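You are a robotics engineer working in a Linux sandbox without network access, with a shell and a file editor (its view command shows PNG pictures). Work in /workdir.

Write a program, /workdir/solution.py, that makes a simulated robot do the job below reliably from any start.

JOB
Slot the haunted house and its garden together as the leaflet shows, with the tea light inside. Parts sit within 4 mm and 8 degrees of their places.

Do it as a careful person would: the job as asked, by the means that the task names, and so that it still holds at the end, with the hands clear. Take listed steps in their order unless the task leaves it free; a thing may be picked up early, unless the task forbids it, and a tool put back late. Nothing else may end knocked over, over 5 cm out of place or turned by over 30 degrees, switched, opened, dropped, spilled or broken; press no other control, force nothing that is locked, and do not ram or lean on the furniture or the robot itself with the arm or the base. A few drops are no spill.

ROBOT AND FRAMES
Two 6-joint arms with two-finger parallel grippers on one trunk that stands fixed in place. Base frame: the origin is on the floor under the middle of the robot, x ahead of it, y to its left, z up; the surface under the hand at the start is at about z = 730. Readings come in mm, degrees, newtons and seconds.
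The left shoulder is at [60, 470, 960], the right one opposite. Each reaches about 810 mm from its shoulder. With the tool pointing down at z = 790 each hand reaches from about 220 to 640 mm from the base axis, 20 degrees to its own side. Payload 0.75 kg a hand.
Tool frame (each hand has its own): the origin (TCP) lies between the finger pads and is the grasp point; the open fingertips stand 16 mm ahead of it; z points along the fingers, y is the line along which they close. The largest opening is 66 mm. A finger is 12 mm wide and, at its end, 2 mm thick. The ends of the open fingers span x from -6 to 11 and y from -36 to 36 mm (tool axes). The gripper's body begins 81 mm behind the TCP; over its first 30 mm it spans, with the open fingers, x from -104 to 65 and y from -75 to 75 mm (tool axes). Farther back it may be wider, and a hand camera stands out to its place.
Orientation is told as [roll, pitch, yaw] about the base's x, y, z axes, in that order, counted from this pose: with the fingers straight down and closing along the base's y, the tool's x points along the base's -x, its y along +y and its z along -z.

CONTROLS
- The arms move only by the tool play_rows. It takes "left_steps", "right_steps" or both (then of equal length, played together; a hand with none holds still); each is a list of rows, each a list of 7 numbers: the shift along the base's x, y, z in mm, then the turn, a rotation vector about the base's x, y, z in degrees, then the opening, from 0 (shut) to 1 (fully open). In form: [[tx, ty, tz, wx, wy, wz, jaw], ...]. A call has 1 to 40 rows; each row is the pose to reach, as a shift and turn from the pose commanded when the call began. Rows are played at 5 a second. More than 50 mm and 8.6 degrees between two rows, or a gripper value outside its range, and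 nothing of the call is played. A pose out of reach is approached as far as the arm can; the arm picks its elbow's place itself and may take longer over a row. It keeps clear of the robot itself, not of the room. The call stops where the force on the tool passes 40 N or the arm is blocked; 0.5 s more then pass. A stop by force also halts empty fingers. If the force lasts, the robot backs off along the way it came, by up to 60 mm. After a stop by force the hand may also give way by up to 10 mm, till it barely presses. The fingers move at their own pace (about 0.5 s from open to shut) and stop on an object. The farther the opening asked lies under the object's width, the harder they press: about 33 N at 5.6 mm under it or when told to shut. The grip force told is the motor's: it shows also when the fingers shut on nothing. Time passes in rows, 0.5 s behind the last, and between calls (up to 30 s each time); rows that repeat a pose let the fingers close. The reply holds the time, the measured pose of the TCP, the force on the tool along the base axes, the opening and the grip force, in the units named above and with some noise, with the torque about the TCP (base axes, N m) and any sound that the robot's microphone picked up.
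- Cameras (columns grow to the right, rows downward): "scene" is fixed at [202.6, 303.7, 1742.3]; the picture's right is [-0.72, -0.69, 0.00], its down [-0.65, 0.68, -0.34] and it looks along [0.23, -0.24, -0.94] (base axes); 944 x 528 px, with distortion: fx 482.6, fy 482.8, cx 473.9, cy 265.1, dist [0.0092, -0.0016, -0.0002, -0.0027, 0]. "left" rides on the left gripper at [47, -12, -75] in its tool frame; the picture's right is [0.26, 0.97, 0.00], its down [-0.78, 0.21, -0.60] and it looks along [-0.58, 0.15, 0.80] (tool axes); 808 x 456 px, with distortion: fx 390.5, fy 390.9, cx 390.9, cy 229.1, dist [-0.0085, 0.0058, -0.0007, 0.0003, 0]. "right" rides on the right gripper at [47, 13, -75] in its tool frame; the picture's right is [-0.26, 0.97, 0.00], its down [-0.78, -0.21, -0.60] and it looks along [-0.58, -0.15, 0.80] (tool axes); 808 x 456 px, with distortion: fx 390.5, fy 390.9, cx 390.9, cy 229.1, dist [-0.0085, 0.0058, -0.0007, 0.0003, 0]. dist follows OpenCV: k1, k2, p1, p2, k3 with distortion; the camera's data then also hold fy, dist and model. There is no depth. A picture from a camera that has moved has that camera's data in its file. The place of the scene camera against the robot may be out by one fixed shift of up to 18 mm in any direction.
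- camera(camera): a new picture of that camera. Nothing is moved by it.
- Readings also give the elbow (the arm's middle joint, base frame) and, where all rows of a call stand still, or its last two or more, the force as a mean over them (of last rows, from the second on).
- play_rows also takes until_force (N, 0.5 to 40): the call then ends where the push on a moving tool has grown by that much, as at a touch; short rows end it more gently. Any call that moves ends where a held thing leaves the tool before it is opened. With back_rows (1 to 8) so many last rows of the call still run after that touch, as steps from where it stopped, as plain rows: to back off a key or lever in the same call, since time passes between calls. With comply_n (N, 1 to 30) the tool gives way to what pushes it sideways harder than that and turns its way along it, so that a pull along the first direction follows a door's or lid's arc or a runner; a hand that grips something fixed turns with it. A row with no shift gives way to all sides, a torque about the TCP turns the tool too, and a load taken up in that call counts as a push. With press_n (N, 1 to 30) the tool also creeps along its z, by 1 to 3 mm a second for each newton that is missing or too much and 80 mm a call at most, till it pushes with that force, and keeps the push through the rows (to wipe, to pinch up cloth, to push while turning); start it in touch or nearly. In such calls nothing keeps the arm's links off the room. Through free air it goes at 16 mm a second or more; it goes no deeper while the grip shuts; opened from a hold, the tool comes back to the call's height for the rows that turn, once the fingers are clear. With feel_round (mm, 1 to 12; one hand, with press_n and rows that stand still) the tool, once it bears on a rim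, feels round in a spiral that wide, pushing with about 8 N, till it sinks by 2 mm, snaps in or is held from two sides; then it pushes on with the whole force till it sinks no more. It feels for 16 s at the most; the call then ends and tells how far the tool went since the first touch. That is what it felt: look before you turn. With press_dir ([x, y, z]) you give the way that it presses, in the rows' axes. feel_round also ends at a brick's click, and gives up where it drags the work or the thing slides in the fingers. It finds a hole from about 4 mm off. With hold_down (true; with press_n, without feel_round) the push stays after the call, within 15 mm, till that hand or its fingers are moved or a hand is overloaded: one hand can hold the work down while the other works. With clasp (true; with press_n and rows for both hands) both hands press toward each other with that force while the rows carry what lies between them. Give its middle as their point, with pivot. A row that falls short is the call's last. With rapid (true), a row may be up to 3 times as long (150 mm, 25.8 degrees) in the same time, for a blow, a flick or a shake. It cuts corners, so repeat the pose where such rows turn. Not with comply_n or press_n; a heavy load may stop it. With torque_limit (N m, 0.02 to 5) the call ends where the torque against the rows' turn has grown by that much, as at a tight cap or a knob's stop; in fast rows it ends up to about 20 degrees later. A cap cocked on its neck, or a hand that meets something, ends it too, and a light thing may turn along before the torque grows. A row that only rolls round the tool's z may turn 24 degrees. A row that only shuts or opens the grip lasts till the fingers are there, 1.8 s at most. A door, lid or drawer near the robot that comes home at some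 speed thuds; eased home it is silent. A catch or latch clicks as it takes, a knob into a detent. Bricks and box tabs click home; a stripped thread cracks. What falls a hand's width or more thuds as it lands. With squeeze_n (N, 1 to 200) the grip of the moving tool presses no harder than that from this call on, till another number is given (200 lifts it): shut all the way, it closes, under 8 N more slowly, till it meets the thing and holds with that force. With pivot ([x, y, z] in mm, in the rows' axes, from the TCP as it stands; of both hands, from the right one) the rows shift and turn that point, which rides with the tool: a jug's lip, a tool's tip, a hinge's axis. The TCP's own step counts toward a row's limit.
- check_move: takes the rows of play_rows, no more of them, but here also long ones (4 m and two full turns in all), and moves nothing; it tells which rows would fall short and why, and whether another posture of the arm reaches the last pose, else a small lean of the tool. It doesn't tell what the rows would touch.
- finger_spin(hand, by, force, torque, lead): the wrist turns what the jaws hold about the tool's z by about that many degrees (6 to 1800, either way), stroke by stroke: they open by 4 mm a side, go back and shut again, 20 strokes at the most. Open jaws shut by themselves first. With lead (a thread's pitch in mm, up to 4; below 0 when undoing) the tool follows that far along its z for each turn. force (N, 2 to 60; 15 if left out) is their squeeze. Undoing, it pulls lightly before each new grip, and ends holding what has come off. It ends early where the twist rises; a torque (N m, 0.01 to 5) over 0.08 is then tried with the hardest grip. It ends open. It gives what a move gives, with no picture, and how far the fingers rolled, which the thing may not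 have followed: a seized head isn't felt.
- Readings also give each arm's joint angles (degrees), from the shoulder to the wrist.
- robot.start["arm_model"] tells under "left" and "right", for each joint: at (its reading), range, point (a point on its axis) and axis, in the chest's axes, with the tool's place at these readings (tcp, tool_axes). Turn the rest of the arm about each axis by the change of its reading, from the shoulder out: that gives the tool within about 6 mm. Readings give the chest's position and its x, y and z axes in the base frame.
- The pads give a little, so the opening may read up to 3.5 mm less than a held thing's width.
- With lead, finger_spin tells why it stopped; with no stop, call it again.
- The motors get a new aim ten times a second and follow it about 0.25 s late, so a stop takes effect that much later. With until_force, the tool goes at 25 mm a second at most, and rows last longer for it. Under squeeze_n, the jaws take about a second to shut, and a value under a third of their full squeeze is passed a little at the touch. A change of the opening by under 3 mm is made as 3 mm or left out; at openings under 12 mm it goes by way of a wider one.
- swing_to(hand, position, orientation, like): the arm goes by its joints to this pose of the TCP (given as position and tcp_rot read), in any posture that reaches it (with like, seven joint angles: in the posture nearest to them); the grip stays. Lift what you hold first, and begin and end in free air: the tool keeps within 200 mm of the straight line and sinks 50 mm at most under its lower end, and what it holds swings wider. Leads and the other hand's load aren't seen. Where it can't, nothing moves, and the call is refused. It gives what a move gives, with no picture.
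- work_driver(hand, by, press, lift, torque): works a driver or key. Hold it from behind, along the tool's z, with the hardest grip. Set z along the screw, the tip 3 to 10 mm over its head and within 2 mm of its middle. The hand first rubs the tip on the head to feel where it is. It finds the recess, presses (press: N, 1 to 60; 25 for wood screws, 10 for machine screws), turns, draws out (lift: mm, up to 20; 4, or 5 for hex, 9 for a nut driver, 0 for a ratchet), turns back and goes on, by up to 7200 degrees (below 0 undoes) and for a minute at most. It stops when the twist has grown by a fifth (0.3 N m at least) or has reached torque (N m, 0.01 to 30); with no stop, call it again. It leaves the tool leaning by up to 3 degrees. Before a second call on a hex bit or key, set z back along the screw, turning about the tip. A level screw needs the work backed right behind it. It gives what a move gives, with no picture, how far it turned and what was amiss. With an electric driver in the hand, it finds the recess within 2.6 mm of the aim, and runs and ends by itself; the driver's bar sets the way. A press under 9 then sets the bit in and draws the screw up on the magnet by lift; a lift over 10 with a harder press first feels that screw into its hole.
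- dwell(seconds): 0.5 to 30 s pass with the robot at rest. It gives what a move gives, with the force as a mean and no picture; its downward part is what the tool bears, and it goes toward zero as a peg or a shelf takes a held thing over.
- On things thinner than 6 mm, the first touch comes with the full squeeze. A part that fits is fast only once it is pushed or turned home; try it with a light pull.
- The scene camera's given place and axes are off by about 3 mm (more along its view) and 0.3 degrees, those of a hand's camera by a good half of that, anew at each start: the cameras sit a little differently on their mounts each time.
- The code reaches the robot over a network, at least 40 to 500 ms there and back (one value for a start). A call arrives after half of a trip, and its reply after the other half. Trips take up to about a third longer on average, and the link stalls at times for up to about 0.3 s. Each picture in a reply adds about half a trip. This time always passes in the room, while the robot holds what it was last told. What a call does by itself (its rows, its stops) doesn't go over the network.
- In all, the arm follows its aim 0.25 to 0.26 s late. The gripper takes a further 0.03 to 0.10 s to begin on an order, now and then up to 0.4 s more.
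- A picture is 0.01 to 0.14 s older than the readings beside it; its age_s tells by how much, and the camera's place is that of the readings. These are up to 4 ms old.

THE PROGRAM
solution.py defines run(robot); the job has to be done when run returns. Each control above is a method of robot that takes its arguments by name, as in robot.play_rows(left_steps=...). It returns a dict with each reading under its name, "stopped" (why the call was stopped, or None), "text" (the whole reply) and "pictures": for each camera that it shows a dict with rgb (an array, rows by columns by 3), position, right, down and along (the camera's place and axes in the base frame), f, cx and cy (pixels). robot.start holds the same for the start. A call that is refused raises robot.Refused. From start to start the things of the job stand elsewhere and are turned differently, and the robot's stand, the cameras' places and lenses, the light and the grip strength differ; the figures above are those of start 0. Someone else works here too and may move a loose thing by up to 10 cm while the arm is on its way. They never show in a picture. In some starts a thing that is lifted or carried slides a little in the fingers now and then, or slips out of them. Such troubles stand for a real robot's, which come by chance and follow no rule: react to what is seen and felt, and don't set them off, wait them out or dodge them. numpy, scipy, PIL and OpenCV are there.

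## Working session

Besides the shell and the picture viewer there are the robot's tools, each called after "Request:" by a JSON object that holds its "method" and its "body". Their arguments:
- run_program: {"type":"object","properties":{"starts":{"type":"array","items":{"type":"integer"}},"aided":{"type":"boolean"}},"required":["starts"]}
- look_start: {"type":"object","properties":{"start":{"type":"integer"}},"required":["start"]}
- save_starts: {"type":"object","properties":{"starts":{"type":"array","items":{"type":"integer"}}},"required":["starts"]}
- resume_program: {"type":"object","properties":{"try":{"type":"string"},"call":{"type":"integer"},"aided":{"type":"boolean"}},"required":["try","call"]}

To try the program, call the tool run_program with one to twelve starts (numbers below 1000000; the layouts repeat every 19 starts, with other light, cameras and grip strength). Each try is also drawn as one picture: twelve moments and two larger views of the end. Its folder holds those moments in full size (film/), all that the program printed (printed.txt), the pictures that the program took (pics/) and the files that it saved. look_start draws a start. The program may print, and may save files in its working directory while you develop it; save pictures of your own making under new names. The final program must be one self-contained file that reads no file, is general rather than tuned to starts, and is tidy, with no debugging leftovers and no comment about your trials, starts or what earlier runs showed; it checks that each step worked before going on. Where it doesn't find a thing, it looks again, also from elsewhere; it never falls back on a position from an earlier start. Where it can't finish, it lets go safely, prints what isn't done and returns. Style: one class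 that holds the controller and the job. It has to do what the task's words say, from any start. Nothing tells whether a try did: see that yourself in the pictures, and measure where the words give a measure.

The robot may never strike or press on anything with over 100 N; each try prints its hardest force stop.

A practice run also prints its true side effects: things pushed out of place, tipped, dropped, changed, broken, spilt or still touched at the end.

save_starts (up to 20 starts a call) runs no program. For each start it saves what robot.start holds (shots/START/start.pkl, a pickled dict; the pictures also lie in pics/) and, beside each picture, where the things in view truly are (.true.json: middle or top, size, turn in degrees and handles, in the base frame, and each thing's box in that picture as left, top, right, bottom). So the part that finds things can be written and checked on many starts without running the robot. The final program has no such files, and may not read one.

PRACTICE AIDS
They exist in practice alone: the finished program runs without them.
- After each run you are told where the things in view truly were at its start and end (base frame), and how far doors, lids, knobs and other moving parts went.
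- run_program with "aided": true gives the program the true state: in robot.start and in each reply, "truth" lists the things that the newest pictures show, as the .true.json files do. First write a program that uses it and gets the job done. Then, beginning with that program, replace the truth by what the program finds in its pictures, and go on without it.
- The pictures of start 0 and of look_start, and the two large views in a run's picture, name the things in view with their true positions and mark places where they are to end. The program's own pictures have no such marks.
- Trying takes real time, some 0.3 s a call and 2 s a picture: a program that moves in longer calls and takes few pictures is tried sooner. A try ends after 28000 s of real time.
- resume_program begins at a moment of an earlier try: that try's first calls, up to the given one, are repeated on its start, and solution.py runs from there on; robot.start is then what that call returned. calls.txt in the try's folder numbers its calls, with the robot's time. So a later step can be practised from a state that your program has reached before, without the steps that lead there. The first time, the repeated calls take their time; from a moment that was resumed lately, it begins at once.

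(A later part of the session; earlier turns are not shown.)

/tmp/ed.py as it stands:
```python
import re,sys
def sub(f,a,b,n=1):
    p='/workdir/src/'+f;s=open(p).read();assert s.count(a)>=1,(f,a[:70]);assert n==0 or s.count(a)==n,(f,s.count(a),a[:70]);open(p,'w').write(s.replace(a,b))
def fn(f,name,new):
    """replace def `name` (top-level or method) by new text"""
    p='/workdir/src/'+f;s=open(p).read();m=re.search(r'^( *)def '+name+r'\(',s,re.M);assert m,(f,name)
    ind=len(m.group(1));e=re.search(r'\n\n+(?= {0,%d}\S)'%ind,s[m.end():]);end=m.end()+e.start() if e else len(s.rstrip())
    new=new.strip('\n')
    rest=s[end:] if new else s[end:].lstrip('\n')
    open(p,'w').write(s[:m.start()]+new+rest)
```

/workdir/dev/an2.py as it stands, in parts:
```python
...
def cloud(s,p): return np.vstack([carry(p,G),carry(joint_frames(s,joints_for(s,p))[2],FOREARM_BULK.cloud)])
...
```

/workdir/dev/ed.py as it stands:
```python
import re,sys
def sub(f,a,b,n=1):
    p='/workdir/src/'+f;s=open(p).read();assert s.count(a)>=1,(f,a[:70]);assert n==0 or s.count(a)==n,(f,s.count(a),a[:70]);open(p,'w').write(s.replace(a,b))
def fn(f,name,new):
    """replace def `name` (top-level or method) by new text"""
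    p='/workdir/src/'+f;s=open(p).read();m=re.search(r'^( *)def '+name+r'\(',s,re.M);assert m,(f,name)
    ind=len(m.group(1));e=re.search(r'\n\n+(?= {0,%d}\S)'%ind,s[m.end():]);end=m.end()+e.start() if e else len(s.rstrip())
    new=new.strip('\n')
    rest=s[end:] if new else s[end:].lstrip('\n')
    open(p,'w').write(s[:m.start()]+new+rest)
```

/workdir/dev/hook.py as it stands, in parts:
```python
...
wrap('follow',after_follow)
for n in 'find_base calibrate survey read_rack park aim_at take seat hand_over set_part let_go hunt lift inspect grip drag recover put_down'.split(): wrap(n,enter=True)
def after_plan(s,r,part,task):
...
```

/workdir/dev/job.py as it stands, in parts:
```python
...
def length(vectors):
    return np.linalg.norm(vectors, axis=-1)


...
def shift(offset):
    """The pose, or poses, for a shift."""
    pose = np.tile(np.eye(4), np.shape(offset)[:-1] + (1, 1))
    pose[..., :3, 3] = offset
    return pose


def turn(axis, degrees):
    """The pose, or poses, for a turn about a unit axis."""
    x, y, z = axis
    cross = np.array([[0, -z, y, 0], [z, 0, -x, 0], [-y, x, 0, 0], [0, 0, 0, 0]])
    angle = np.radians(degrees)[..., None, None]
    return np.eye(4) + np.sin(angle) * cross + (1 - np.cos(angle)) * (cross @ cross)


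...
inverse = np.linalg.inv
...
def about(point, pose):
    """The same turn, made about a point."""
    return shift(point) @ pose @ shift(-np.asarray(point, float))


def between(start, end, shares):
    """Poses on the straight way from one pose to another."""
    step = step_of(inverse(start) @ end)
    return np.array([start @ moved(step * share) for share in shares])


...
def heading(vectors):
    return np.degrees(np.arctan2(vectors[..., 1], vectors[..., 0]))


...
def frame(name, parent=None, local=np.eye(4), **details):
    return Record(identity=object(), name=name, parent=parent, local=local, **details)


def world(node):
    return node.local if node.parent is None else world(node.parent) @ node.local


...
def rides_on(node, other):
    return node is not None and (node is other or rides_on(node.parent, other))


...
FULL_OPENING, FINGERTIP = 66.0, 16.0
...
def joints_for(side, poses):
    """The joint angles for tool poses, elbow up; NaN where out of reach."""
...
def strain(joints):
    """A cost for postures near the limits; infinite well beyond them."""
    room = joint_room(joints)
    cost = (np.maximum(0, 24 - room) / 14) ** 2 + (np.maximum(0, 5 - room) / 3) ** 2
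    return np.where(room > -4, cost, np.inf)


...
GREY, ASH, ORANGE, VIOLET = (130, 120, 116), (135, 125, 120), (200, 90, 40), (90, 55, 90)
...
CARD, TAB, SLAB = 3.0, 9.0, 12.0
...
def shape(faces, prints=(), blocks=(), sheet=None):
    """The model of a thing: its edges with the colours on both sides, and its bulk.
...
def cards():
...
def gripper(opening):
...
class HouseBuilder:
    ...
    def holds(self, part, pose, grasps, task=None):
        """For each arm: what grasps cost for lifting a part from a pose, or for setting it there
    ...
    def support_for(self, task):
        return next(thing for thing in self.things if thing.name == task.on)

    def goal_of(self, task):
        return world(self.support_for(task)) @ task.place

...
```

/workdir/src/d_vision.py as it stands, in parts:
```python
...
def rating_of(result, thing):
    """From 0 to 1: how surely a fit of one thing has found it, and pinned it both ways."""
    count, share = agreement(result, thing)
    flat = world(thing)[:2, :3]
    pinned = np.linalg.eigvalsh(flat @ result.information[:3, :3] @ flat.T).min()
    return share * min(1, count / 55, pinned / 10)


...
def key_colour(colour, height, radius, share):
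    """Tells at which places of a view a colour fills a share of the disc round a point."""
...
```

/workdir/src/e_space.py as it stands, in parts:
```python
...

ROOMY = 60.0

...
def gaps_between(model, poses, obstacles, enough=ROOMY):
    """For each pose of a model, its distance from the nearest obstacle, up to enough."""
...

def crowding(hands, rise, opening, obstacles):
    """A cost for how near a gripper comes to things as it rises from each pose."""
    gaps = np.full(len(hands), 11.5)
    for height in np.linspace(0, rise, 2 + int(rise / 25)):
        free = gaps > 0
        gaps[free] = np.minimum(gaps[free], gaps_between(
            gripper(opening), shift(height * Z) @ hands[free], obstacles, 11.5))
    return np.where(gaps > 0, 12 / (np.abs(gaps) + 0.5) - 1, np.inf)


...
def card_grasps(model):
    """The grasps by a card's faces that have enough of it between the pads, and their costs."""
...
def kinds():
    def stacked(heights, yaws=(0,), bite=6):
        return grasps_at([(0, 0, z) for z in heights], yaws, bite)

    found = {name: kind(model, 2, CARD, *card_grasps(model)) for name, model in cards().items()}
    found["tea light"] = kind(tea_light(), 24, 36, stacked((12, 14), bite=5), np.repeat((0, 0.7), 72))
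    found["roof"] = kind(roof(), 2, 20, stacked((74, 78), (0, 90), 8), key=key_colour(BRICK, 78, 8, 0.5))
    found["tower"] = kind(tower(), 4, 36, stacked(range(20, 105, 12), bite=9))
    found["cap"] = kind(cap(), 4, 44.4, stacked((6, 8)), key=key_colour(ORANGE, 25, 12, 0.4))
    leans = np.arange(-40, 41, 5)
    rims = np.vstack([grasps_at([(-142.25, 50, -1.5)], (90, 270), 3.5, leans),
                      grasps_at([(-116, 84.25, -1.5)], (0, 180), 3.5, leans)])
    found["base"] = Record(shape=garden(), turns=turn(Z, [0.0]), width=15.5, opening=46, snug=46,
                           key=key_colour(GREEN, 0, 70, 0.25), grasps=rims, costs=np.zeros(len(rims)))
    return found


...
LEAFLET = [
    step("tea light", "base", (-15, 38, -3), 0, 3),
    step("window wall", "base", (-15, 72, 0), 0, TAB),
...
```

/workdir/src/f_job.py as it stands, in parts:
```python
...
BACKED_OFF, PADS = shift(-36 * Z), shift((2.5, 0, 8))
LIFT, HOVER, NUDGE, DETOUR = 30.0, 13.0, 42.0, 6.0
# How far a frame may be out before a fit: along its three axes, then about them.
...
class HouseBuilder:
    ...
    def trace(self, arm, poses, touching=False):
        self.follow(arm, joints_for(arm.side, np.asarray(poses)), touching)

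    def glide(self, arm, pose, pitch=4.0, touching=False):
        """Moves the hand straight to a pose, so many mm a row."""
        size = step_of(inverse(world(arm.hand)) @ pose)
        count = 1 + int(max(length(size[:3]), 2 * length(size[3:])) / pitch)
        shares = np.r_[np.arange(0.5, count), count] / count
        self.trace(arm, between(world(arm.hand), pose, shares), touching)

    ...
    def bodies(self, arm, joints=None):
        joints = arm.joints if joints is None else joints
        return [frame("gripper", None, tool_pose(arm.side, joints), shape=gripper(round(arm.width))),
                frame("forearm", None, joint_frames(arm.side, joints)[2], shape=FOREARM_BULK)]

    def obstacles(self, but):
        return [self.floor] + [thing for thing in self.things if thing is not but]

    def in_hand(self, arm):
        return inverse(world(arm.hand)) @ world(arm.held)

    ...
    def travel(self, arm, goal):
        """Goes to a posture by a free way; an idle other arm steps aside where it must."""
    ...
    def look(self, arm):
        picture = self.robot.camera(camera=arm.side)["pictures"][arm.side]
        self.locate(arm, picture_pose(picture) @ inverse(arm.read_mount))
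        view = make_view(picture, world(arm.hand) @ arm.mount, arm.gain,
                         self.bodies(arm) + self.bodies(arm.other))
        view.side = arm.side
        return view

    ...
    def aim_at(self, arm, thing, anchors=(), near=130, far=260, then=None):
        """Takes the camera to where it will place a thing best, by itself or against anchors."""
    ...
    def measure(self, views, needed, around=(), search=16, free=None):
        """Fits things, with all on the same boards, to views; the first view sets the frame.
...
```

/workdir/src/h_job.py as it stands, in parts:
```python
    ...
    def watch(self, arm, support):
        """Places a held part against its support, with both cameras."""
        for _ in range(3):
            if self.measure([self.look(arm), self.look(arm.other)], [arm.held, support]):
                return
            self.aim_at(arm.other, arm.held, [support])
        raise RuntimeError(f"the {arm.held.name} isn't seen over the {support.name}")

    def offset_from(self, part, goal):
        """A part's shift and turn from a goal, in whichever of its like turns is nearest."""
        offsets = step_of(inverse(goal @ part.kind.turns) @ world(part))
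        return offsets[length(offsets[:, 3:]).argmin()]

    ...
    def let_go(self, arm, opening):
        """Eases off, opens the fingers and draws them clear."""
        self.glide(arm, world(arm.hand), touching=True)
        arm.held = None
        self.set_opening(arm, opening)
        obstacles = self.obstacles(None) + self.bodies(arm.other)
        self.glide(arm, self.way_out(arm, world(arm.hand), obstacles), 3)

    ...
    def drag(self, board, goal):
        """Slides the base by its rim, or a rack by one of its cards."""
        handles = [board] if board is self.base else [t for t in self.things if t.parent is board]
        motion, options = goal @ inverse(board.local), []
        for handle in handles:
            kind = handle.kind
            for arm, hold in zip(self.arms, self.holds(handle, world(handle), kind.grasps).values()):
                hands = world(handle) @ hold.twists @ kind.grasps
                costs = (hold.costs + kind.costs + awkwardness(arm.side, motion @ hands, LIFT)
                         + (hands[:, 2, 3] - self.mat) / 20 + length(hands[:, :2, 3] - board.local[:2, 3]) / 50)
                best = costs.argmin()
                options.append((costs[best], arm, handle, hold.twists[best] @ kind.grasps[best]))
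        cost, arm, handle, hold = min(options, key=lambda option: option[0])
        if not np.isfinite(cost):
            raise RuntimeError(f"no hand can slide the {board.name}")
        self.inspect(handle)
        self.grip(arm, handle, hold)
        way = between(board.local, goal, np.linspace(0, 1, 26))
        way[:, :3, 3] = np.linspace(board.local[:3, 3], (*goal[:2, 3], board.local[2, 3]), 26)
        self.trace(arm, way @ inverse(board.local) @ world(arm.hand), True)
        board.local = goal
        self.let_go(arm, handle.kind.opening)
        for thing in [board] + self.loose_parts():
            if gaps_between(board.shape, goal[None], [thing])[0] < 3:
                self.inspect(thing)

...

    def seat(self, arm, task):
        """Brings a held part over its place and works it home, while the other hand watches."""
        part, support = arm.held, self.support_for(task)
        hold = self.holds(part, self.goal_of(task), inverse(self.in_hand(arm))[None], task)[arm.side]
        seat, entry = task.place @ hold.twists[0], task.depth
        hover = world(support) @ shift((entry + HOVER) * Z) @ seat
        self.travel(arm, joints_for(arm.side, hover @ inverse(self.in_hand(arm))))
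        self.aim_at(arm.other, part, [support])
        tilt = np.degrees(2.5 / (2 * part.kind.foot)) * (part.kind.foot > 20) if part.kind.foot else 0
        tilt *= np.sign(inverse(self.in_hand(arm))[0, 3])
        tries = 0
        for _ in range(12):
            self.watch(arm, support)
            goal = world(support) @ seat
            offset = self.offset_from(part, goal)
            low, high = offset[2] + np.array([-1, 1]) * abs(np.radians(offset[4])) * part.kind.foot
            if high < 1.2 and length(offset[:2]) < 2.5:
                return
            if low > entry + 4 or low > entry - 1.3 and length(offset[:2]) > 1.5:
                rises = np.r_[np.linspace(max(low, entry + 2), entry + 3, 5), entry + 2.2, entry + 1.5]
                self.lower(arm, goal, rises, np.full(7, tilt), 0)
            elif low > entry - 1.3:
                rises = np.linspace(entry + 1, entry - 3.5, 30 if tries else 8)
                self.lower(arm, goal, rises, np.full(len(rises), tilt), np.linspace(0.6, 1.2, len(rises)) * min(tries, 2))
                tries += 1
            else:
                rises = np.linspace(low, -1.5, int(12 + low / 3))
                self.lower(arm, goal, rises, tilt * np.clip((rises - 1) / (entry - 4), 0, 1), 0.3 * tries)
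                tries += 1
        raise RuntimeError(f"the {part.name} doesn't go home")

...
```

```bash
cd /workdir/dev; python3 - <<'E'
from ed import *
sub('d_vision.py','min(1, count / 55, pinned / 10)','min(1, count / max(45, thing.shape.radius), pinned / 10)')
fn('e_space.py','kind','''
def peg(toe, tilts, inset, overrun):
    """How a part finds its hole: tilted so that one toe is lowest, it comes down so far inside
    the hole's corner, and slides so far against that corner."""
    return Record(toe=np.array(toe), tilts=np.array(tilts), inset=np.array(inset),
                  overrun=np.array(overrun))


def tab_peg(model):
    foot = np.abs(model.cloud[model.cloud[:, 2] < 1 - TAB, 0]).max(initial=0)
    tilt = np.degrees(1.25 / foot) if foot > 20 else 0
    return peg((foot, CARD / 2, -TAB), (tilt, 12), (0, 1.8), (0, 3)) if foot else None


def block_peg(half_width, bottom):
    return peg((half_width, half_width, bottom), (7, 7), (2.5, 2.5), (2, 2))


def nesting(peg, corner, entry):
    """The poses over its place by which a peg comes down, slides into a corner, and rights itself."""
    inset, overrun = np.array([-peg.inset, peg.overrun]) * corner
    stages = [(0, 0, entry + HOVER, 0), (*inset, entry + 3, 1), (*inset, entry - 2.5, 1),
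              (*overrun, entry - 2.7, 1), (*overrun / 2, entry - 5, 0.4), (0, 0, entry - 6, 0)]
    steps = np.array([np.interp(np.arange(31), (0, 6, 11, 19, 26, 30), values)
                      for values in zip(*stages)]).T
    tilts = steps[:, 3:] * peg.tilts * corner
    return shift(steps[:, :3]) @ about(peg.toe * (*corner, 1),
                                       turn(X, -tilts[:, 1]) @ turn(Y, tilts[:, 0]))


def kind(model, turns, width, grasps, costs=0, key=None, peg=None):
    """What parts of one kind share. It looks alike after each of so many turns about its z."""
    opening = min(FULL_OPENING, round(width + 16))
    free = gaps_between(gripper(opening), grasps, [frame("part", shape=model)], 8) > 5
    return Record(shape=model, turns=turn(Z, np.arange(turns) * 360 / turns), width=width, key=key,
                  opening=opening, snug=round(width + 5), peg=peg, grasps=grasps[free],
                  costs=(costs + np.zeros(len(grasps)))[free])
''')
sub('e_space.py','ROOMY = 60.0','ROOMY, LIFT, HOVER = 60.0, 30.0, 13.0')
sub('f_job.py','LIFT, HOVER, NUDGE, DETOUR = 30.0, 13.0, 42.0, 6.0','NUDGE, DETOUR = 42.0, 6.0')
sub('e_space.py','''found = {name: kind(model, 2, CARD, *card_grasps(model)) for name, model in cards().items()}''','''found = {name: kind(model, 2, CARD, *card_grasps(model), peg=tab_peg(model))
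             for name, model in cards().items()}''')
sub('e_space.py','np.repeat((0, 0.7), 72))','np.repeat((0, 0.7), 72),\n                              peg=block_peg(12.7, 0))')
sub('e_space.py',', bite=9))',', bite=9), peg=block_peg(18, 0))')
sub('e_space.py','key=key_colour(ORANGE, 25, 12, 0.4))','key=key_colour(ORANGE, 25, 12, 0.4),\n                        peg=block_peg(14.5, -10))')
sub('e_space.py','(-15, 38, -3), 0, 3)','(-15, 38, -4), 0, 4)')
sub('e_space.py','90, 46)','90, 62)',2)
sub('e_space.py','''def crowding(''','''STAND = frame("stand", shape=Record(blocks=[np.array([[1, 0, 0, -180], [0, 0, 1, -840]])], sheet=None))


def crowding(''')
sub('f_job.py','return [self.floor] + [thing','return [self.floor, STAND] + [thing')
fn('h_job.py','lower','''
    def carry_through(self, arm, goal, poses):
        """Takes a held part through poses over a goal; tells how high above it the part ends."""
        self.trace(arm, goal @ poses @ inverse(self.in_hand(arm)), True)
        return (inverse(goal) @ world(arm.held))[2, 3]

    def nest(self, arm, goal, entry, attempt):
        """Works the held part's foot into its hole, by the handiest corner or by the next one."""
        part, obstacles = arm.held, self.obstacles(arm.held) + self.bodies(arm.other)

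        def cost(corner):
            poses = goal @ nesting(part.kind.peg, corner, entry)[(6, 19), :]
            hands = poses @ inverse(self.in_hand(arm))
            gap = min(gaps_between(gripper(round(arm.width)), hands, obstacles, 10).min(),
                      3 + gaps_between(part.shape, poses[:1], [
                          thing for thing in obstacles if not rides_on(self.support_of(arm), thing)], 10)[0])
            lever = abs(inverse(self.in_hand(arm))[0, 3] - corner[0] * part.kind.peg.toe[0])
            return strain(joints_for(arm.side, hands)).sum() + 12 / max(0.1, gap) + lever / 30

        rated = sorted((cost(corner), corner) for corner in itertools.product((-1, 1), repeat=2))
        handy = [corner for price, corner in rated if price <= rated[0][0] + 6]
        poses = nesting(part.kind.peg, handy[attempt % len(handy)], entry)
        now = inverse(goal) @ world(part)
        return self.carry_through(arm, goal, np.vstack([between(now, poses[0], (0, 0.5)), poses]))

    def work_down(self, arm, goal, sway):
        """Lowers the held part in short stretches, swaying it, for as long as it sinks."""
        rise, beat = (inverse(goal) @ world(arm.held))[2, 3], np.arange(11) * np.pi / 2
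        sways = sway * np.minimum(1, np.arange(11)[::-1] / 3)
        while True:
            rises = np.linspace(rise - 1, max(rise - 14, -2.5), 11)
            poses = (shift(np.c_[sways * np.sin(beat * 0.6), sways * np.sin(beat), rises])
                     @ turn(Z, 0.5 * sways * np.sin(beat * 0.75)))
            rise = self.carry_through(arm, goal, poses)
            if rises[-1] < -2 or rise > rises[-1] + 7:
                return
''')
fn('h_job.py','seat','''
    def seat(self, arm, task):
        """Brings a held part over its place and works it home, while the other hand watches."""
        part, support, entry = arm.held, self.support_for(task), task.depth
        hold = self.holds(part, self.goal_of(task), inverse(self.in_hand(arm))[None], task)[arm.side]
        seat = task.place @ hold.twists[0]
        hover = shift((entry + HOVER) * Z) @ world(support) @ seat
        self.travel(arm, joints_for(arm.side, hover @ inverse(self.in_hand(arm))))
        self.aim_at(arm.other, part, [support])
        self.watch(arm, support)
        for attempt in range(8):
            goal = world(support) @ seat
            offset = self.offset_from(part, goal)
            entered = offset[2] < entry - 2 and length(offset[:2]) < 2.5
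            if not entered and part.kind.peg and entry:
                entered = self.nest(arm, goal, entry, attempt) < entry - 1.5
            elif not entered:
                heights = np.r_[offset[2], max(offset[2], entry + 8), entry + 6, entry + 4]
                self.carry_through(arm, goal, shift(heights[:, None] * Z))
                entered = True
            if entered:
                self.work_down(arm, goal, min(0.5 * attempt, 1.5))
            self.watch(arm, support)
            offset = self.offset_from(part, world(support) @ seat)
            if offset[2] < 1.2 and length(offset[:2]) < 2.5:
                return
        raise RuntimeError(f"the {part.name} doesn't go home")
''')
sub('h_job.py','''            gap = min(gaps_between(gripper(round(arm.width)), hands, obstacles, 10).min(),
                      3 + gaps_between(part.shape, poses[:1], [
                          thing for thing in obstacles if not rides_on(self.support_of(arm), thing)], 10)[0])
''','''            gap = min(gaps_between(gripper(round(arm.width)), hands, obstacles, 10).min(),
                      7 + gaps_between(part.shape, poses[:1], obstacles, 10)[0])
''')
sub('h_job.py','''        way = between(board.local, goal, np.linspace(0, 1, 26))
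        way[:, :3, 3] = np.linspace(board.local[:3, 3], (*goal[:2, 3], board.local[2, 3]), 26)
        self.trace(arm, way @ inverse(board.local) @ world(arm.hand), True)
        board.local = goal
        self.let_go(arm, handle.kind.opening)
''','''        aim = world(arm.hand)
        for _ in range(3):
            start, rest = world(arm.hand), goal[:3, 3] - board.local[:3, 3]
            swing = (heading(goal[:2, 0]) - heading(board.local[:2, 0]) + 180) % 360 - 180
            if length(rest[:2]) < 5 and abs(swing) < 3:
                break
            aim = shift(rest * (1, 1, 0)) @ about(board.local[:3, 3], turn(Z, swing)) @ aim
            self.glide(arm, aim, 2.5, True)
            gone = world(arm.hand) @ inverse(start)
            gone = shift((world(arm.hand) - start)[:3, 3] * (1, 1, 0)) @ about(start[:3, 3], turn(Z, heading(gone[:2, 0])))
            board.local = gone @ board.local
            if not self.measure([self.look(arm)], [], [board], 24):
                break
        self.let_go(arm, handle.kind.opening)
''')
sub('h_job.py','if gaps_between(board.shape, goal[None], [thing])[0] < 3:','if gaps_between(board.shape, board.local[None], [thing])[0] < 3:')
E
sed -i "s/for n in 'find_base/wrap('carry_through',lambda s,r,arm,goal,poses: log('at',J.step_of(J.inverse(goal)@J.world(arm.held)).round(1),'aim',J.step_of(poses[-1]).round(1)))\nfor n in 'nest work_down find_base/" hook.py
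cd ..; python3 dev/build.py; cat > solution.py <<'E'
import sys; sys.path.insert(0,'/workdir/dev')
import drive
def run(robot): drive.run(robot)
E
echo '{"keep":false,"upto":17,"resume":"017_start3/snap/t03_c280.pkl"}' > dev/conf.json; sed -n '278,282p' runs/017_start3/calls.txt; python3 dev/planoff.py 3 | grep -v PLAN
```

```text
278 758.7 s play_rows
279 761.9 s play_rows
280 761.9 s camera
281 763.4 s play_rows
282 768.0 s play_rows
3 tea:l6 [[-36  21   0] t8] win:l1 doo:l1 sid:l2 sid:l4 roo:l0 bat:r4 tow:rH9 cap:rS10 bla:r3 bro:r3 gra:r1 gra:r0 pum:rH15 gho:rH12 fen:l0 fen:l1 t37
```

```bash
cd /workdir; echo '{"keep":true,"upto":17}' > dev/conf.json; rm -f runs/016_*/view*.pkl
```

```text
(no output)
```

Request:
{"method": "run_program", "body": {"starts": [3,1,4,7]}}

```text
start 3: the program ran to its end; ended at 689 s after 272 calls; force stops 0; side effects: none; picture: runs/019_start3/film.png
truly, at the start (base frame, mm): garden base middle [485.0, 45.0, 745.0], turned -90.0 degrees; door wall middle [615.0, 280.0, 804.0], turned -90.0 degrees; window wall middle [615.0, 407.0, 804.0], turned -90.0 degrees; side wall middle [550.0, 280.0, 772.0], turned -90.0 degrees; side wall middle [550.0, 407.0, 772.0], turned -90.0 degrees; black tree middle [615.0, -190.0, 797.0], turned -90.0 degrees; brown tree middle [616.0, -305.0, 792.0], turned -90.0 degrees; card ghost middle [550.0, -190.0, 775.0], turned -90.0 degrees; card pumpkin middle [490.0, -315.0, 767.0], turned -90.0 degrees; gravestone middle [490.0, -170.0, 768.0], turned -90.0 degrees; gravestone middle [490.0, -240.0, 768.0], turned -90.0 degrees; fence middle [490.0, 280.0, 763.0], turned -90.0 degrees; fence middle [490.0, 407.0, 763.0], turned -90.0 degrees; card bat middle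 [550.0, -290.0, 763.0], turned -90.0 degrees; tea light middle [316.0, 29.0, 756.0], turned -157.0 degrees; roof middle [354.0, 316.0, 781.0], turned 103.0 degrees
truly, at the end (base frame, mm): garden base middle [456.0, 66.0, 745.0], turned -87.0 degrees; door wall middle [459.0, 81.0, 804.0], turned -87.0 degrees; side wall middle [495.0, 40.0, 782.0], turned 3.0 degrees; side wall middle [490.0, 124.0, 782.0], turned 3.0 degrees; black tree middle [616.0, -190.0, 797.0], turned -90.0 degrees; brown tree middle [616.0, -305.0, 792.0], turned -90.0 degrees; card ghost middle [551.0, -190.0, 775.0], turned -90.0 degrees; card pumpkin middle [491.0, -315.0, 767.0], turned -90.0 degrees; gravestone middle [491.0, -170.0, 768.0], turned -90.0 degrees; gravestone middle [491.0, -240.0, 768.0], turned -90.0 degrees; fence middle [490.0, 287.0, 763.0], turned -91.0 degrees; fence middle [492.0, 414.0, 763.0], turned -91.0 degrees; card bat middle [493.0, 82.0, 903.0], turned -87.0 degrees; roof middle [493.0, 83.0, 849.0], turned -87.0 degrees; tower middle [360.0, -444.0, 787.0], turned -126.0 degrees; spire middle [347.0, -341.0, 774.0], turned -58.0 degrees
FAIL 7 tower the right arm finds no free way
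7 set 689.3 cpu 125.267409087

start 1: the program ran to its end; ended at 438 s after 168 calls; force stops 0; side effects: house side1 is still touched; picture: runs/019_start1/film.png
truly, at the start (base frame, mm): garden base middle [430.0, 42.0, 745.0], turned -90.0 degrees; door wall middle [560.0, 277.0, 804.0], turned -90.0 degrees; window wall middle [560.0, 404.0, 804.0], turned -90.0 degrees; side wall middle [495.0, 277.0, 772.0], turned -90.0 degrees; side wall middle [495.0, 404.0, 772.0], turned -90.0 degrees; black tree middle [559.0, -193.0, 797.0], turned -90.0 degrees; brown tree middle [560.0, -308.0, 792.0], turned -90.0 degrees; card ghost middle [494.0, -193.0, 775.0], turned -90.0 degrees; card pumpkin middle [434.0, -318.0, 767.0], turned -90.0 degrees; gravestone middle [434.0, -173.0, 768.0], turned -90.0 degrees; gravestone middle [434.0, -243.0, 768.0], turned -90.0 degrees; fence middle [435.0, 277.0, 763.0], turned -90.0 degrees; fence middle [435.0, 404.0, 763.0], turned -90.0 degrees; card bat middle [494.0, -293.0, 763.0], turned -90.0 degrees; tea light middle [281.0, -13.0, 756.0], turned 29.0 degrees; roof middle [306.0, 295.0, 781.0], turned -64.0 degrees
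truly, at the end (base frame, mm): garden base middle [430.0, 41.0, 745.0], turned -90.0 degrees; window wall middle [502.0, 56.0, 804.0], turned 90.0 degrees; side wall middle [468.0, 16.0, 855.0], turned 180.0 degrees; side wall middle [468.0, 98.0, 782.0], turned -180.0 degrees; black tree middle [559.0, -193.0, 797.0], turned -90.0 degrees; brown tree middle [560.0, -308.0, 792.0], turned -90.0 degrees; card ghost middle [494.0, -193.0, 775.0], turned -90.0 degrees; card pumpkin middle [434.0, -318.0, 767.0], turned -90.0 degrees; gravestone middle [434.0, -173.0, 768.0], turned -90.0 degrees; gravestone middle [434.0, -243.0, 768.0], turned -90.0 degrees; fence middle [434.0, 277.0, 763.0], turned -90.0 degrees; fence middle [434.0, 404.0, 763.0], turned -90.0 degrees; card bat middle [494.0, -293.0, 763.0], turned -90.0 degrees; tea light middle [469.0, 56.0, 764.0], turned 43.0 degrees; roof middle [306.0, 295.0, 781.0], turned -64.0 degrees; tower middle [356.0, -281.0, 796.0], turned 100.0 degrees
FAIL 4 side wall the right camera gets no view
4 set 437.6 cpu 73.067842764

start 4: the program ran to its end; ended at 431 s after 165 calls; force stops 0; side effects: house front is still touched; house front does not stay where it was left; picture: runs/019_start4/film.png
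truly, at the start (base frame, mm): garden base middle [438.0, -6.0, 745.0], turned -88.0 degrees; door wall middle [561.0, 233.0, 804.0], turned -88.0 degrees; window wall middle [557.0, 360.0, 804.0], turned -88.0 degrees; side wall middle [496.0, 231.0, 772.0], turned -88.0 degrees; side wall middle [492.0, 358.0, 772.0], turned -88.0 degrees; black tree middle [575.0, -237.0, 797.0], turned -88.0 degrees; brown tree middle [579.0, -352.0, 792.0], turned -88.0 degrees; card ghost middle [510.0, -239.0, 775.0], turned -88.0 degrees; card pumpkin middle [454.0, -366.0, 767.0], turned -88.0 degrees; gravestone middle [450.0, -221.0, 768.0], turned -88.0 degrees; gravestone middle [452.0, -291.0, 768.0], turned -88.0 degrees; fence middle [436.0, 229.0, 763.0], turned -88.0 degrees; fence middle [432.0, 356.0, 763.0], turned -88.0 degrees; card bat middle [513.0, -339.0, 763.0], turned -88.0 degrees; tea light middle [295.0, -90.0, 756.0], turned -110.0 degrees; roof middle [319.0, 292.0, 781.0], turned 43.0 degrees
truly, at the end (base frame, mm): garden base middle [405.0, -26.0, 745.0], turned -76.0 degrees; door wall middle [405.0, -14.0, 826.0], turned -76.0 degrees; window wall middle [469.0, 6.0, 804.0], turned -76.0 degrees; side wall middle [496.0, 231.0, 772.0], turned -88.0 degrees; side wall middle [492.0, 358.0, 772.0], turned -88.0 degrees; black tree middle [575.0, -237.0, 797.0], turned -88.0 degrees; brown tree middle [579.0, -352.0, 792.0], turned -88.0 degrees; card ghost middle [510.0, -239.0, 775.0], turned -88.0 degrees; card pumpkin middle [454.0, -366.0, 767.0], turned -88.0 degrees; gravestone middle [450.0, -221.0, 768.0], turned -88.0 degrees; gravestone middle [452.0, -291.0, 768.0], turned -88.0 degrees; fence middle [436.0, 229.0, 763.0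], turned -88.0 degrees; fence middle [432.0, 356.0, 763.0], turned -88.0 degrees; card bat middle [513.0, -339.0, 763.0], turned -88.0 degrees; tea light middle [439.0, -3.0, 764.0], turned -80.0 degrees; roof middle [319.0, 291.0, 781.0], turned 43.0 degrees
FAIL 2 door wall the right camera gets no view
2 set 431.3 cpu 77.191869484

start 7: the program ran to its end; ended at 259 s after 79 calls; force stops 0; side effects: house light is still touched; picture: runs/019_start7/film.png
truly, at the start (base frame, mm): garden base middle [481.0, -12.0, 745.0], turned 91.0 degrees; door wall middle [585.0, 230.0, 804.0], turned -90.0 degrees; window wall middle [585.0, 357.0, 804.0], turned -90.0 degrees; side wall middle [520.0, 230.0, 772.0], turned -90.0 degrees; side wall middle [520.0, 357.0, 772.0], turned -90.0 degrees; black tree middle [582.0, -240.0, 797.0], turned -90.0 degrees; brown tree middle [582.0, -355.0, 792.0], turned -90.0 degrees; card ghost middle [517.0, -240.0, 775.0], turned -90.0 degrees; card pumpkin middle [456.0, -365.0, 767.0], turned -90.0 degrees; gravestone middle [457.0, -220.0, 768.0], turned -90.0 degrees; gravestone middle [456.0, -290.0, 768.0], turned -90.0 degrees; fence middle [460.0, 230.0, 763.0], turned -90.0 degrees; fence middle [460.0, 357.0, 763.0], turned -90.0 degrees; card bat middle [516.0, -340.0, 763.0], turned -90.0 degrees; tea light middle [291.0, -181.0, 756.0], turned 59.0 degrees; roof middle [319.0, 306.0, 781.0], turned -120.0 degrees
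truly, at the end (base frame, mm): garden base middle [481.0, -12.0, 745.0], turned 91.0 degrees; door wall middle [585.0, 230.0, 804.0], turned -90.0 degrees; window wall middle [585.0, 357.0, 804.0], turned -90.0 degrees; side wall middle [520.0, 230.0, 772.0], turned -90.0 degrees; side wall middle [520.0, 357.0, 772.0], turned -90.0 degrees; black tree middle [582.0, -240.0, 797.0], turned -90.0 degrees; brown tree middle [582.0, -355.0, 792.0], turned -90.0 degrees; card ghost middle [517.0, -240.0, 775.0], turned -90.0 degrees; card pumpkin middle [456.0, -365.0, 767.0], turned -90.0 degrees; gravestone middle [457.0, -220.0, 768.0], turned -90.0 degrees; gravestone middle [456.0, -290.0, 768.0], turned -90.0 degrees; fence middle [460.0, 230.0, 763.0], turned -90.0 degrees; fence middle [460.0, 357.0, 763.0], turned -90.0 degrees; card bat middle [516.0, -340.0, 763.0], turned -90.0 degrees; tea light middle [443.0, -31.0, 781.0], turned -45.0 degrees; roof middle [319.0, 306.0, 781.0], turned -120.0 degrees
FAIL 0 tea light the left camera gets no view
0 set 258.9 cpu 77.022146045
```

```bash
cd /workdir; cat > dev/tr.sh <<'E'
#!/bin/bash
# tr.sh RUN from-pattern [to-pattern] : condensed trace
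sed -n "/$2/,${3:+/}${3:-\$}${3:+/}p" /workdir/runs/$1/trace.txt | grep -v "${HIDE:- f [lr] \|> aim_at\|> inspect\|> let_go\|> grip\|^  File\|^    \+[a-z~^]}" | sed 's/  */ /g;s/\[ /[/g;s/ \]/]/g;s/^ [0-9]* //' | cut -c1-${W:-170}
E
chmod +x dev/tr.sh; dev/tr.sh 019_start3 "set_part tea"
```

```text
c76 > set_part tea light
c78 M15 ok [34] 47/0.98 | tea light 47/0.98 [-0.6 0.2 1.8 0.2 0. -0.4]
c78 PLAN tea light left straight 5.9 tcp [5. 0. 24.] lean 15
c78 > take left tea light
c81 M16 ok [35] 45/0.94 | tea light 45/0.94 [0.1 0.8 0.7 0.3 -0.2 1.2]
c84 > seat left tea light
c89 M17 ok [36, 37] 1221/0.93 | tea light 27/0.75 12/0.86 [-1.4 0.1 1.8 0.1 -0.1 0.] | base 274/0.92 908/0.95 [0.2 -0.5 -0.1 -0. -0.1 -0.1]
c89 grip left [1.81 0.03 -1.42 -0.12 -0.08 -0.06]
c89 OFF tea light [-2.03 -0.77 17.06 0.15 -0.15 0.05]
c89 > nest left
c90 at [0.1 0.5 0.7 0.1 0.1 0.2] aim [0. 0. -2. 0. 0. 0.]
c90 > work_down left
c91 at [-1.4 0. 0.2 -0.2 0.1 -0.3] aim [0. 0. -2.5 0. 0. 0.]
c93 M18 ok [38, 39] 1100/0.94 | tea light 32/0.89 14/1.00 [0. 0.2 -0.1 0.2 0.2 0.] | base 183/0.91 871/0.94 [0.2 0.4 0.1 -0.1 0.1 -0.]
c93 grip left [1.7 0.16 -1.34 -0.34 0.14 -0.15]
c93 OFF tea light [-1.28 -0.45 0.56 -0.04 0.43 -0.33]
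c97 M19 ok [40] 953/0.95 | tea light 38/0.95 [0.6 0.2 -0.6 -0.4 -0.3 0.1] | base 915/0.95 [0. -0.3 -0.6 0.1 0. 0.1]
c97 OFF tea light [-0.88 -0.57 0.56 -0.42 0.1 -0.31]
c97 DONE tea light cpu 79
c97 > drag base
c98 > park right
c101 M20 ok [41] 1286/0.96 | base 1238/0.96 [-0.6 0.5 0.7 -0.1 -0.1 -0.]
c106 M21 ok [42] 499/0.96 | base 482/0.96 [0.2 0.3 0. 0.1 -0.1 -0.1]
c110 M22 ok [43] 154/0.96 | base 150/0.96 [0.9 3.6 0.1 -0. -0. 1.4]
c112 M23 ok [44] 150/0.96 | base 145/0.96 [0.7 5.5 -0.2 0. 0. 1.8]
c114 M24 ok [45] 143/0.93 | base 141/0.97 [0.6 6.1 -0.1 0. -0. 2.]
c120 M25 ok [46] 1205/0.96 | base 1158/0.96 [-1.2 -0.9 0. -0.1 0.1 0.1]
c120 > set_part window wall
c122 M26 ok [47] 689/0.81 | window wall 285/0.92 [5.3 -2.2 -0.3 -0.2 -0.2 -1.1] | rack 42/0.88 [1.5 3.7 -0.7 0.4 0.2 -0.6]
c122 PLAN window wall left straight 1.7 tcp [6. 0. 100.] lean 20
c122 > take left window wall
c126 M27 ok [48] 374/0.87 | window wall 119/0.79 [1.1 0.8 -0.8 -0.2 -0.3 0.] | rack 51/0.98 [-1.1 2.5 -1.1 0.1 -0.2 -0.4]
c130 M28 ok [49] 247/0.94 | rack 43/1.00 [0.2 0.2 0.2 -0.1 -0. -0.]
c130 > seat left window wall
c134 M29 ok [50, 51] 1401/0.95 | window wall 63/0.79 277/0.98 [-1.3 -0.1 1.3 -0.2 0.5 -0.2] | base 410/0.96 589/0.94 [0.3 -0.1 -0.2 0.1 0.1 0.]
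c134 grip left [0.93 0.26 -1.08 0.15 0.51 0.31]
c134 OFF window wall [-1.56 0.18 23.89 0.08 0.28 -0.19]
c134 > nest left
c135 at [-0.1 0.7 2.2 0.1 -0.3 0.1] aim [0. 0. 3. 0. 0. 0.]
c135 > work_down left
c136 at [-0.8 -0.3 -0.7 -0.1 0.3 -0.1] aim [0. 0. -2.5 0. 0. 0.]
c138 M30 ok [52, 53] 1232/0.93 | window wall 63/0.89 219/0.94 [0.1 0.6 -0.2 0.4 -0.2 -0.] | base 396/0.96 486/0.91 [-0.1 0.2 -0.1 -0. 0.1 -0.]
c138 grip left [1.14 0.23 -0.81 -0.22 0.3 0.19]
c138 OFF window wall [-0.45 -0.21 -0.35 0.3 0.01 -0.08]
c142 M31 ok [54] 765/0.92 | window wall 235/0.94 [0.1 0.1 -0.1 0.3 0.2 -0.1] | base 485/0.91 [0.9 -0.3 0.1 -0.1 0. 0.1]
c142 OFF window wall [0.42 -0.45 -0.49 0.54 0.26 -0.29]
c142 DONE window wall cpu 94
c142 > set_part door wall
c145 M32 ok [55] 735/0.86 | door wall 297/0.95 [0.1 -0.2 2.6 0.2 0.4 0.1] | rack 244/0.98 [0.5 0.1 1.5 -0.8 -0.4 -0.1]
c145 PLAN door wall left straight 1.6 tcp [5. 0. 101.] lean 15
c145 > take left door wall
c148 M33 ok [56] 408/0.94 | door wall 89/0.80 [0.3 0.8 -1.4 0. -0.3 0.2] | rack 79/1.00 [-0.5 0.5 -1.1 0.1 0.2 0.1]
c152 M34 ok [57] 301/0.98 | rack 74/1.00 [-0.3 0.2 0.2 0.2 0.1 0.]
c152 > seat left door wall
c152 > park right
c157 M35 ok [58, 59] 1576/0.93 | door wall 60/0.91 286/0.84 [-1.3 0.1 1.1 -0.2 0.3 -0.1] | base 232/0.89 775/0.96 [-0.6 0.1 -0.1 0. -0.2 -0.1]
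c157 grip left [1.11 0.32 -0.85 0.12 0.28 0.15]
c157 OFF door wall [-2.18 0.05 22.61 0.02 -0.09 -0.16]
c157 > nest left
c158 at [-0.7 0.1 3.6 -0.1 0.1 0.1] aim [0. 0. 3. 0. 0. 0.]
c158 > work_down left
c159 at [-0.9 -0.5 0.1 -0.2 0.1 -0.] aim [0. 0. -2.5 0. 0. 0.]
c161 M36 ok [60, 61] 1460/0.95 | door wall 57/0.88 248/0.90 [0.9 0.7 -0. 0.4 -0.6 -0.3] | base 199/0.91 701/0.97 [0.2 0.1 -0. 0. -0. 0.]
c161 grip left [1.1 0.27 -0.83 -0.38 -0.27 0.33]
c161 OFF door wall [0.2 -0.77 0.24 0.17 -0.5 -0.28]
c165 M37 ok [62] 1051/0.94 | door wall 272/0.93 [0.1 -1.2 0.1 -2. 0.3 0.3] | base 707/0.93 [-0.2 0.1 0.6 0. 0.2 0.1]
c165 OFF door wall [0.09 -1.95 -0.28 -1.86 -0.02 -0.01]
c165 DONE door wall cpu 97
c165 > set_part side wall
c168 M38 ok [63] 393/0.84 | side wall 185/0.89 [-0.1 -0.4 0.2 0.4 -0.2 -0.1] | rack 96/1.00 [0.7 -0.6 -0.3 0.2 -0.1 -0.1]
c168 PLAN side wall left straight 1.8 tcp [2. 0. 64.] lean -5
c168 > take left side wall
c172 M39 ok [64] 205/0.90 | side wall 78/0.80 [-1.3 0.1 0.3 -0. -0. -0.] | rack 67/1.00 [-0.1 -0.8 0.3 -0.1 0.1 0.1]
c176 M40 ok [65] 111/0.93 | rack 57/1.00 [0.3 0.1 -0. -0.1 0.1 -0.1]
c176 > seat left side wall
c180 M41 ok [66, 67] 1167/0.92 | side wall 60/0.88 189/0.90 [-0.3 0.4 -0.1 0. 0.3 0.] | base 255/0.90 198/0.99 [-0.6 0.4 -0.6 0.1 -0. -0.1]
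c180 grip left [0.04 0.36 0.05 -0.04 0.29 -0.03]
c180 OFF side wall [-1.61 0.96 74.95 0.15 0.5 -0.29]
c181 at [-1.2 1.4 63.4 0.4 0.2 -0.] aim [0. 0. 66. 0. 0. 0.]
c181 > work_down left
c182 at [0.7 -1. 49.7 0.2 0.1 0.2] aim [0. 0. 49.4 0. 0. 0.]
c183 at [0.7 -0.5 36.3 0. -0.1 0.2] aim [0. 0. 35.7 0. 0. 0.]
c184 at [0.7 -0.5 21.4 -0. -0. 0.1] aim [0. 0. 22.3 0. 0. 0.]
c185 at [-1.6 0.4 6.1 0.3 0.4 -0.] aim [0. 0. 7.4 0. 0. 0.]
c186 at [0.4 -0.7 -0.2 0.1 -0. -0.] aim [0. 0. -2.5 0. 0. 0.]
c188 M42 ok [68, 69] 832/0.87 | side wall 30/0.73 42/0.81 [-0.2 0.3 -1.3 0.1 1. 0.] | base 133/0.85 253/0.97 [0.4 -0.3 -0.1 0.1 0. -0.]
c188 grip left [-0.54 0.52 1.37 -0.18 1.26 -0.02]
c188 OFF side wall [0.67 0.2 -1.33 0.17 0.97 -0.05]
c192 M43 ok [70] 566/0.90 | side wall 43/0.81 [-0.2 -0.9 0.5 -0.6 0.1 0.3] | base 261/0.97 [0.8 -0. 0.5 -0.1 0. 0.1]
c192 OFF side wall [0.57 0.12 -1.28 -0.44 0.9 0.14]
c192 DONE side wall cpu 102
c192 > set_part side wall
c195 M44 ok [71] 444/0.91 | side wall 202/0.99 [-0.2 0.3 0.9 0.1 0. 0.2] | rack 174/1.00 [-0.1 0.6 0.2 -0.2 -0.4 0.]
c195 PLAN side wall left straight 4.3 tcp [17. 0. 64.] lean -20
c195 > take left side wall
c198 M45 ok [72] 226/0.85 | side wall 93/0.76 [-0.7 0.7 0.2 0.1 -0.1 -0.] | rack 97/1.00 [-0.7 -0.8 0.3 0.2 0.2 0.1]
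c202 M46 ok [73] 100/0.89 | rack 82/0.99 [-0.4 0.2 0.4 0.1 -0.1 0.1]
c202 > seat left side wall
c202 > park right
c207 M47 ok [74, 75] 1290/0.79 | side wall 63/0.70 187/0.87 [-0.4 0.4 1.8 -0.1 0.2 0.1] | base 115/0.85 414/0.86 [-1.1 0.1 -0.2 -0. -0. 0.1]
c207 grip left [-0.4 0.49 -1.75 0.07 0.19 -0.11]
c207 OFF side wall [-0.96 0.46 74.32 0.42 0.4 0.13]
c208 at [-0. -0.5 64.6 -0.1 -0.1 -0.1] aim [0. 0. 66. 0. 0. 0.]
c208 > work_down left
c209 at [-0.5 -0.6 50.9 -0.1 0.1 0.1] aim [0. 0. 50.6 0. 0. 0.]
c210 at [-0.3 -0.8 38.5 -0.2 0.1 -0.1] aim [0. 0. 36.9 0. 0. 0.]
c211 at [0.2 -1.4 27.3 -0. -0.2 0.] aim [0. 0. 24.5 0. 0. 0.]
c212 at [0.3 -0.9 15.7 -0.3 -0.1 0.3] aim [0. 0. 13.3 0. 0. 0.]
c213 at [-0.2 -0.4 2.9 -0.1 -0.1 -0.1] aim [0. 0. 1.7 0. 0. 0.]
c214 at [0.5 -1.3 -0.1 -0.4 -0.2 0.1] aim [0. 0. -2.5 0. 0. 0.]
c216 M48 ok [76, 77] 864/0.78 | side wall 46/0.69 133/0.80 [-0.2 0.1 -0.2 0.2 0.2 -0.] | base 61/0.64 342/0.99 [1. -0.6 0.7 -0.1 0.2 0.1]
c216 grip left [-0.28 0.49 -1.5 -0.07 0.38 -0.06]
c216 OFF side wall [1.11 -0.23 -0.53 -0.39 -0.15 -0.01]
c220 M49 ok [78] 819/0.84 | side wall 153/0.87 [0.4 0.9 -1.1 0.8 0.3 0.1] | base 353/0.94 [0.5 0.8 -0.8 -0.1 0.2 -0.3]
c220 OFF side wall [0.78 1.32 -0.68 0.25 0.01 0.33]
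c220 DONE side wall cpu 106
c220 > set_part roof
c223 M50 ok [79] 247/0.97 | roof 247/0.97 [-0.4 0.3 0.3 0.2 0.2 -0.1]
c223 PLAN roof left straight 0.2 tcp [0. 4. 85.] lean 0
c223 > take left roof
c226 M51 ok [80] 143/1.00 | roof 143/1.00 [-0.2 0.1 0. -0. 0. -0.2]
c229 > seat left roof
c234 M52 ok [81, 82] 1186/0.87 | roof 89/0.87 230/0.84 [-0.4 -1.2 0.5 -0.1 0.1 -0.1] | base 266/0.99 173/0.86 [-0.6 -0. 0.6 0.3 -0.3 0.1]
c234 grip left [1.1 0.25 -0.18 -0.14 0.11 0.05]
c234 OFF roof [0.8 -2.2 21.87 0.56 -0.77 -0.24]
c235 at [-0.2 1.3 15.2 0.1 0. -0.1] aim [0. 0. 16. 0. 0. 0.]
c235 > work_down left
c236 at [0.1 0.4 0.9 0.2 0. -0.1] aim [0. 0. 1.2 0. 0. 0.]
c237 at [-1.2 -0.1 -0.6 -0.1 0.2 -0.] aim [0. 0. -2.5 0. 0. 0.]
c239 M53 ok [83, 84] 1073/0.88 | roof 88/0.88 223/0.85 [-0.1 0.3 -0.1 0.3 0.1 0.] | base 259/0.98 180/0.86 [0. -0.3 -0.3 -0.1 -0.1 -0.]
c239 grip left [1.09 0.17 -0.13 -0.23 -0.15 -0.02]
c239 OFF roof [-0.26 -0.78 -0.09 0.1 0.16 0.1]
c243 M54 ok [85] 723/0.82 | roof 229/0.82 [-0.7 1.7 -2.2 0.3 -0.1 0.1] | base 181/0.86 [0.4 -1.1 -1.8 -0.1 0.2 -0.]
c243 OFF roof [-0.28 0. -0.38 0.23 0.24 0.22]
c243 DONE roof cpu 108
c243 > set_part bat
c245 M55 ok [86] 558/0.82 | bat 91/0.94 [-0.5 1.6 -0.9 0.4 0. -0.1] | rack 105/0.72 [-1.5 -0.3 -1.1 -0. -0.2 -0.]
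c245 PLAN bat right straight 5.6 tcp [-16. 0. 28.] lean -55
c245 > take right bat
c248 M56 ok [87] 374/0.76 | bat 51/0.60 [0. 0.4 0.5 -0.1 -0.3 -0.3] | rack 120/0.98 [-0.1 0.3 0.5 0.3 0.2 -0.4]
c252 M57 ok [88] 314/0.79 | rack 111/0.96 [1.3 -0.1 -0.3 0.1 0.1 0.3]
c252 > seat right bat
c252 > park left
c259 M58 ok [89, 90] 449/0.82 | bat 31/0.63 73/0.87 [1.3 -1.3 -0.1 0.1 0.2 -0.1] | roof 43/0.74 99/0.80 [0.6 -1.7 2.4 -0.4 -0.4 -0.5] | base 0/0.00 142/0.95 [-0.5 1.3 2. 
c259 grip right [-0.75 -1.26 1.22 0.07 0.21 0.15]
c259 OFF bat [-0.18 3.54 16.41 0.62 0.8 0.7]
c259 > nest right
c260 at [0.8 0.9 0.7 -0.1 0.1 -0.1] aim [0. 0. 3. 0. 0. 0.]
c260 > work_down right
c261 at [0.7 -0.4 -0.4 -0.1 -0.3 -0.1] aim [0. 0. -2.5 0. 0. 0.]
c263 M59 ok [91, 92] 428/0.82 | bat 20/0.77 58/0.92 [-0.8 0.2 0.1 0.3 0.2 -0.] | roof 62/0.73 84/0.76 [-0.6 0.3 0.1 -0. 0.1 0.2] | base 0/0.00 142/0.92 [1.1 -0.4 0.2 -0. 
c263 grip right [-0.44 -1.22 0.59 -0.09 0.4 0.4]
c263 OFF bat [-0.52 -0.29 -0.64 0.22 -0.26 -0.38]
c267 M60 ok [93] 386/0.87 | bat 94/0.95 [2.1 0.4 0.2 0.8 0.1 0.4] | base 144/0.94 [-1.2 -0. -0.4 -0.1 -0. -0.1]
c267 OFF bat [0.17 0.4 -0.02 0.77 -0.32 0.18]
c267 DONE bat cpu 112
c267 > set_part tower
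c270 M61 ok [94] 264/0.85 | tower 264/0.85 [-0.2 2.2 0.2 0.3 -0.2 0.]
c270 PLAN tower right handover 9.1 tcp [7. 0. 47.] lean 50
c270 > take right tower
c271 > park left
c272 ! grip the right arm finds no free way
c272 ! take the right arm finds no free way
c272 ! set_part the right arm finds no free way
c272 Traceback (most recent call last):
RuntimeError: the right arm finds no free way
```

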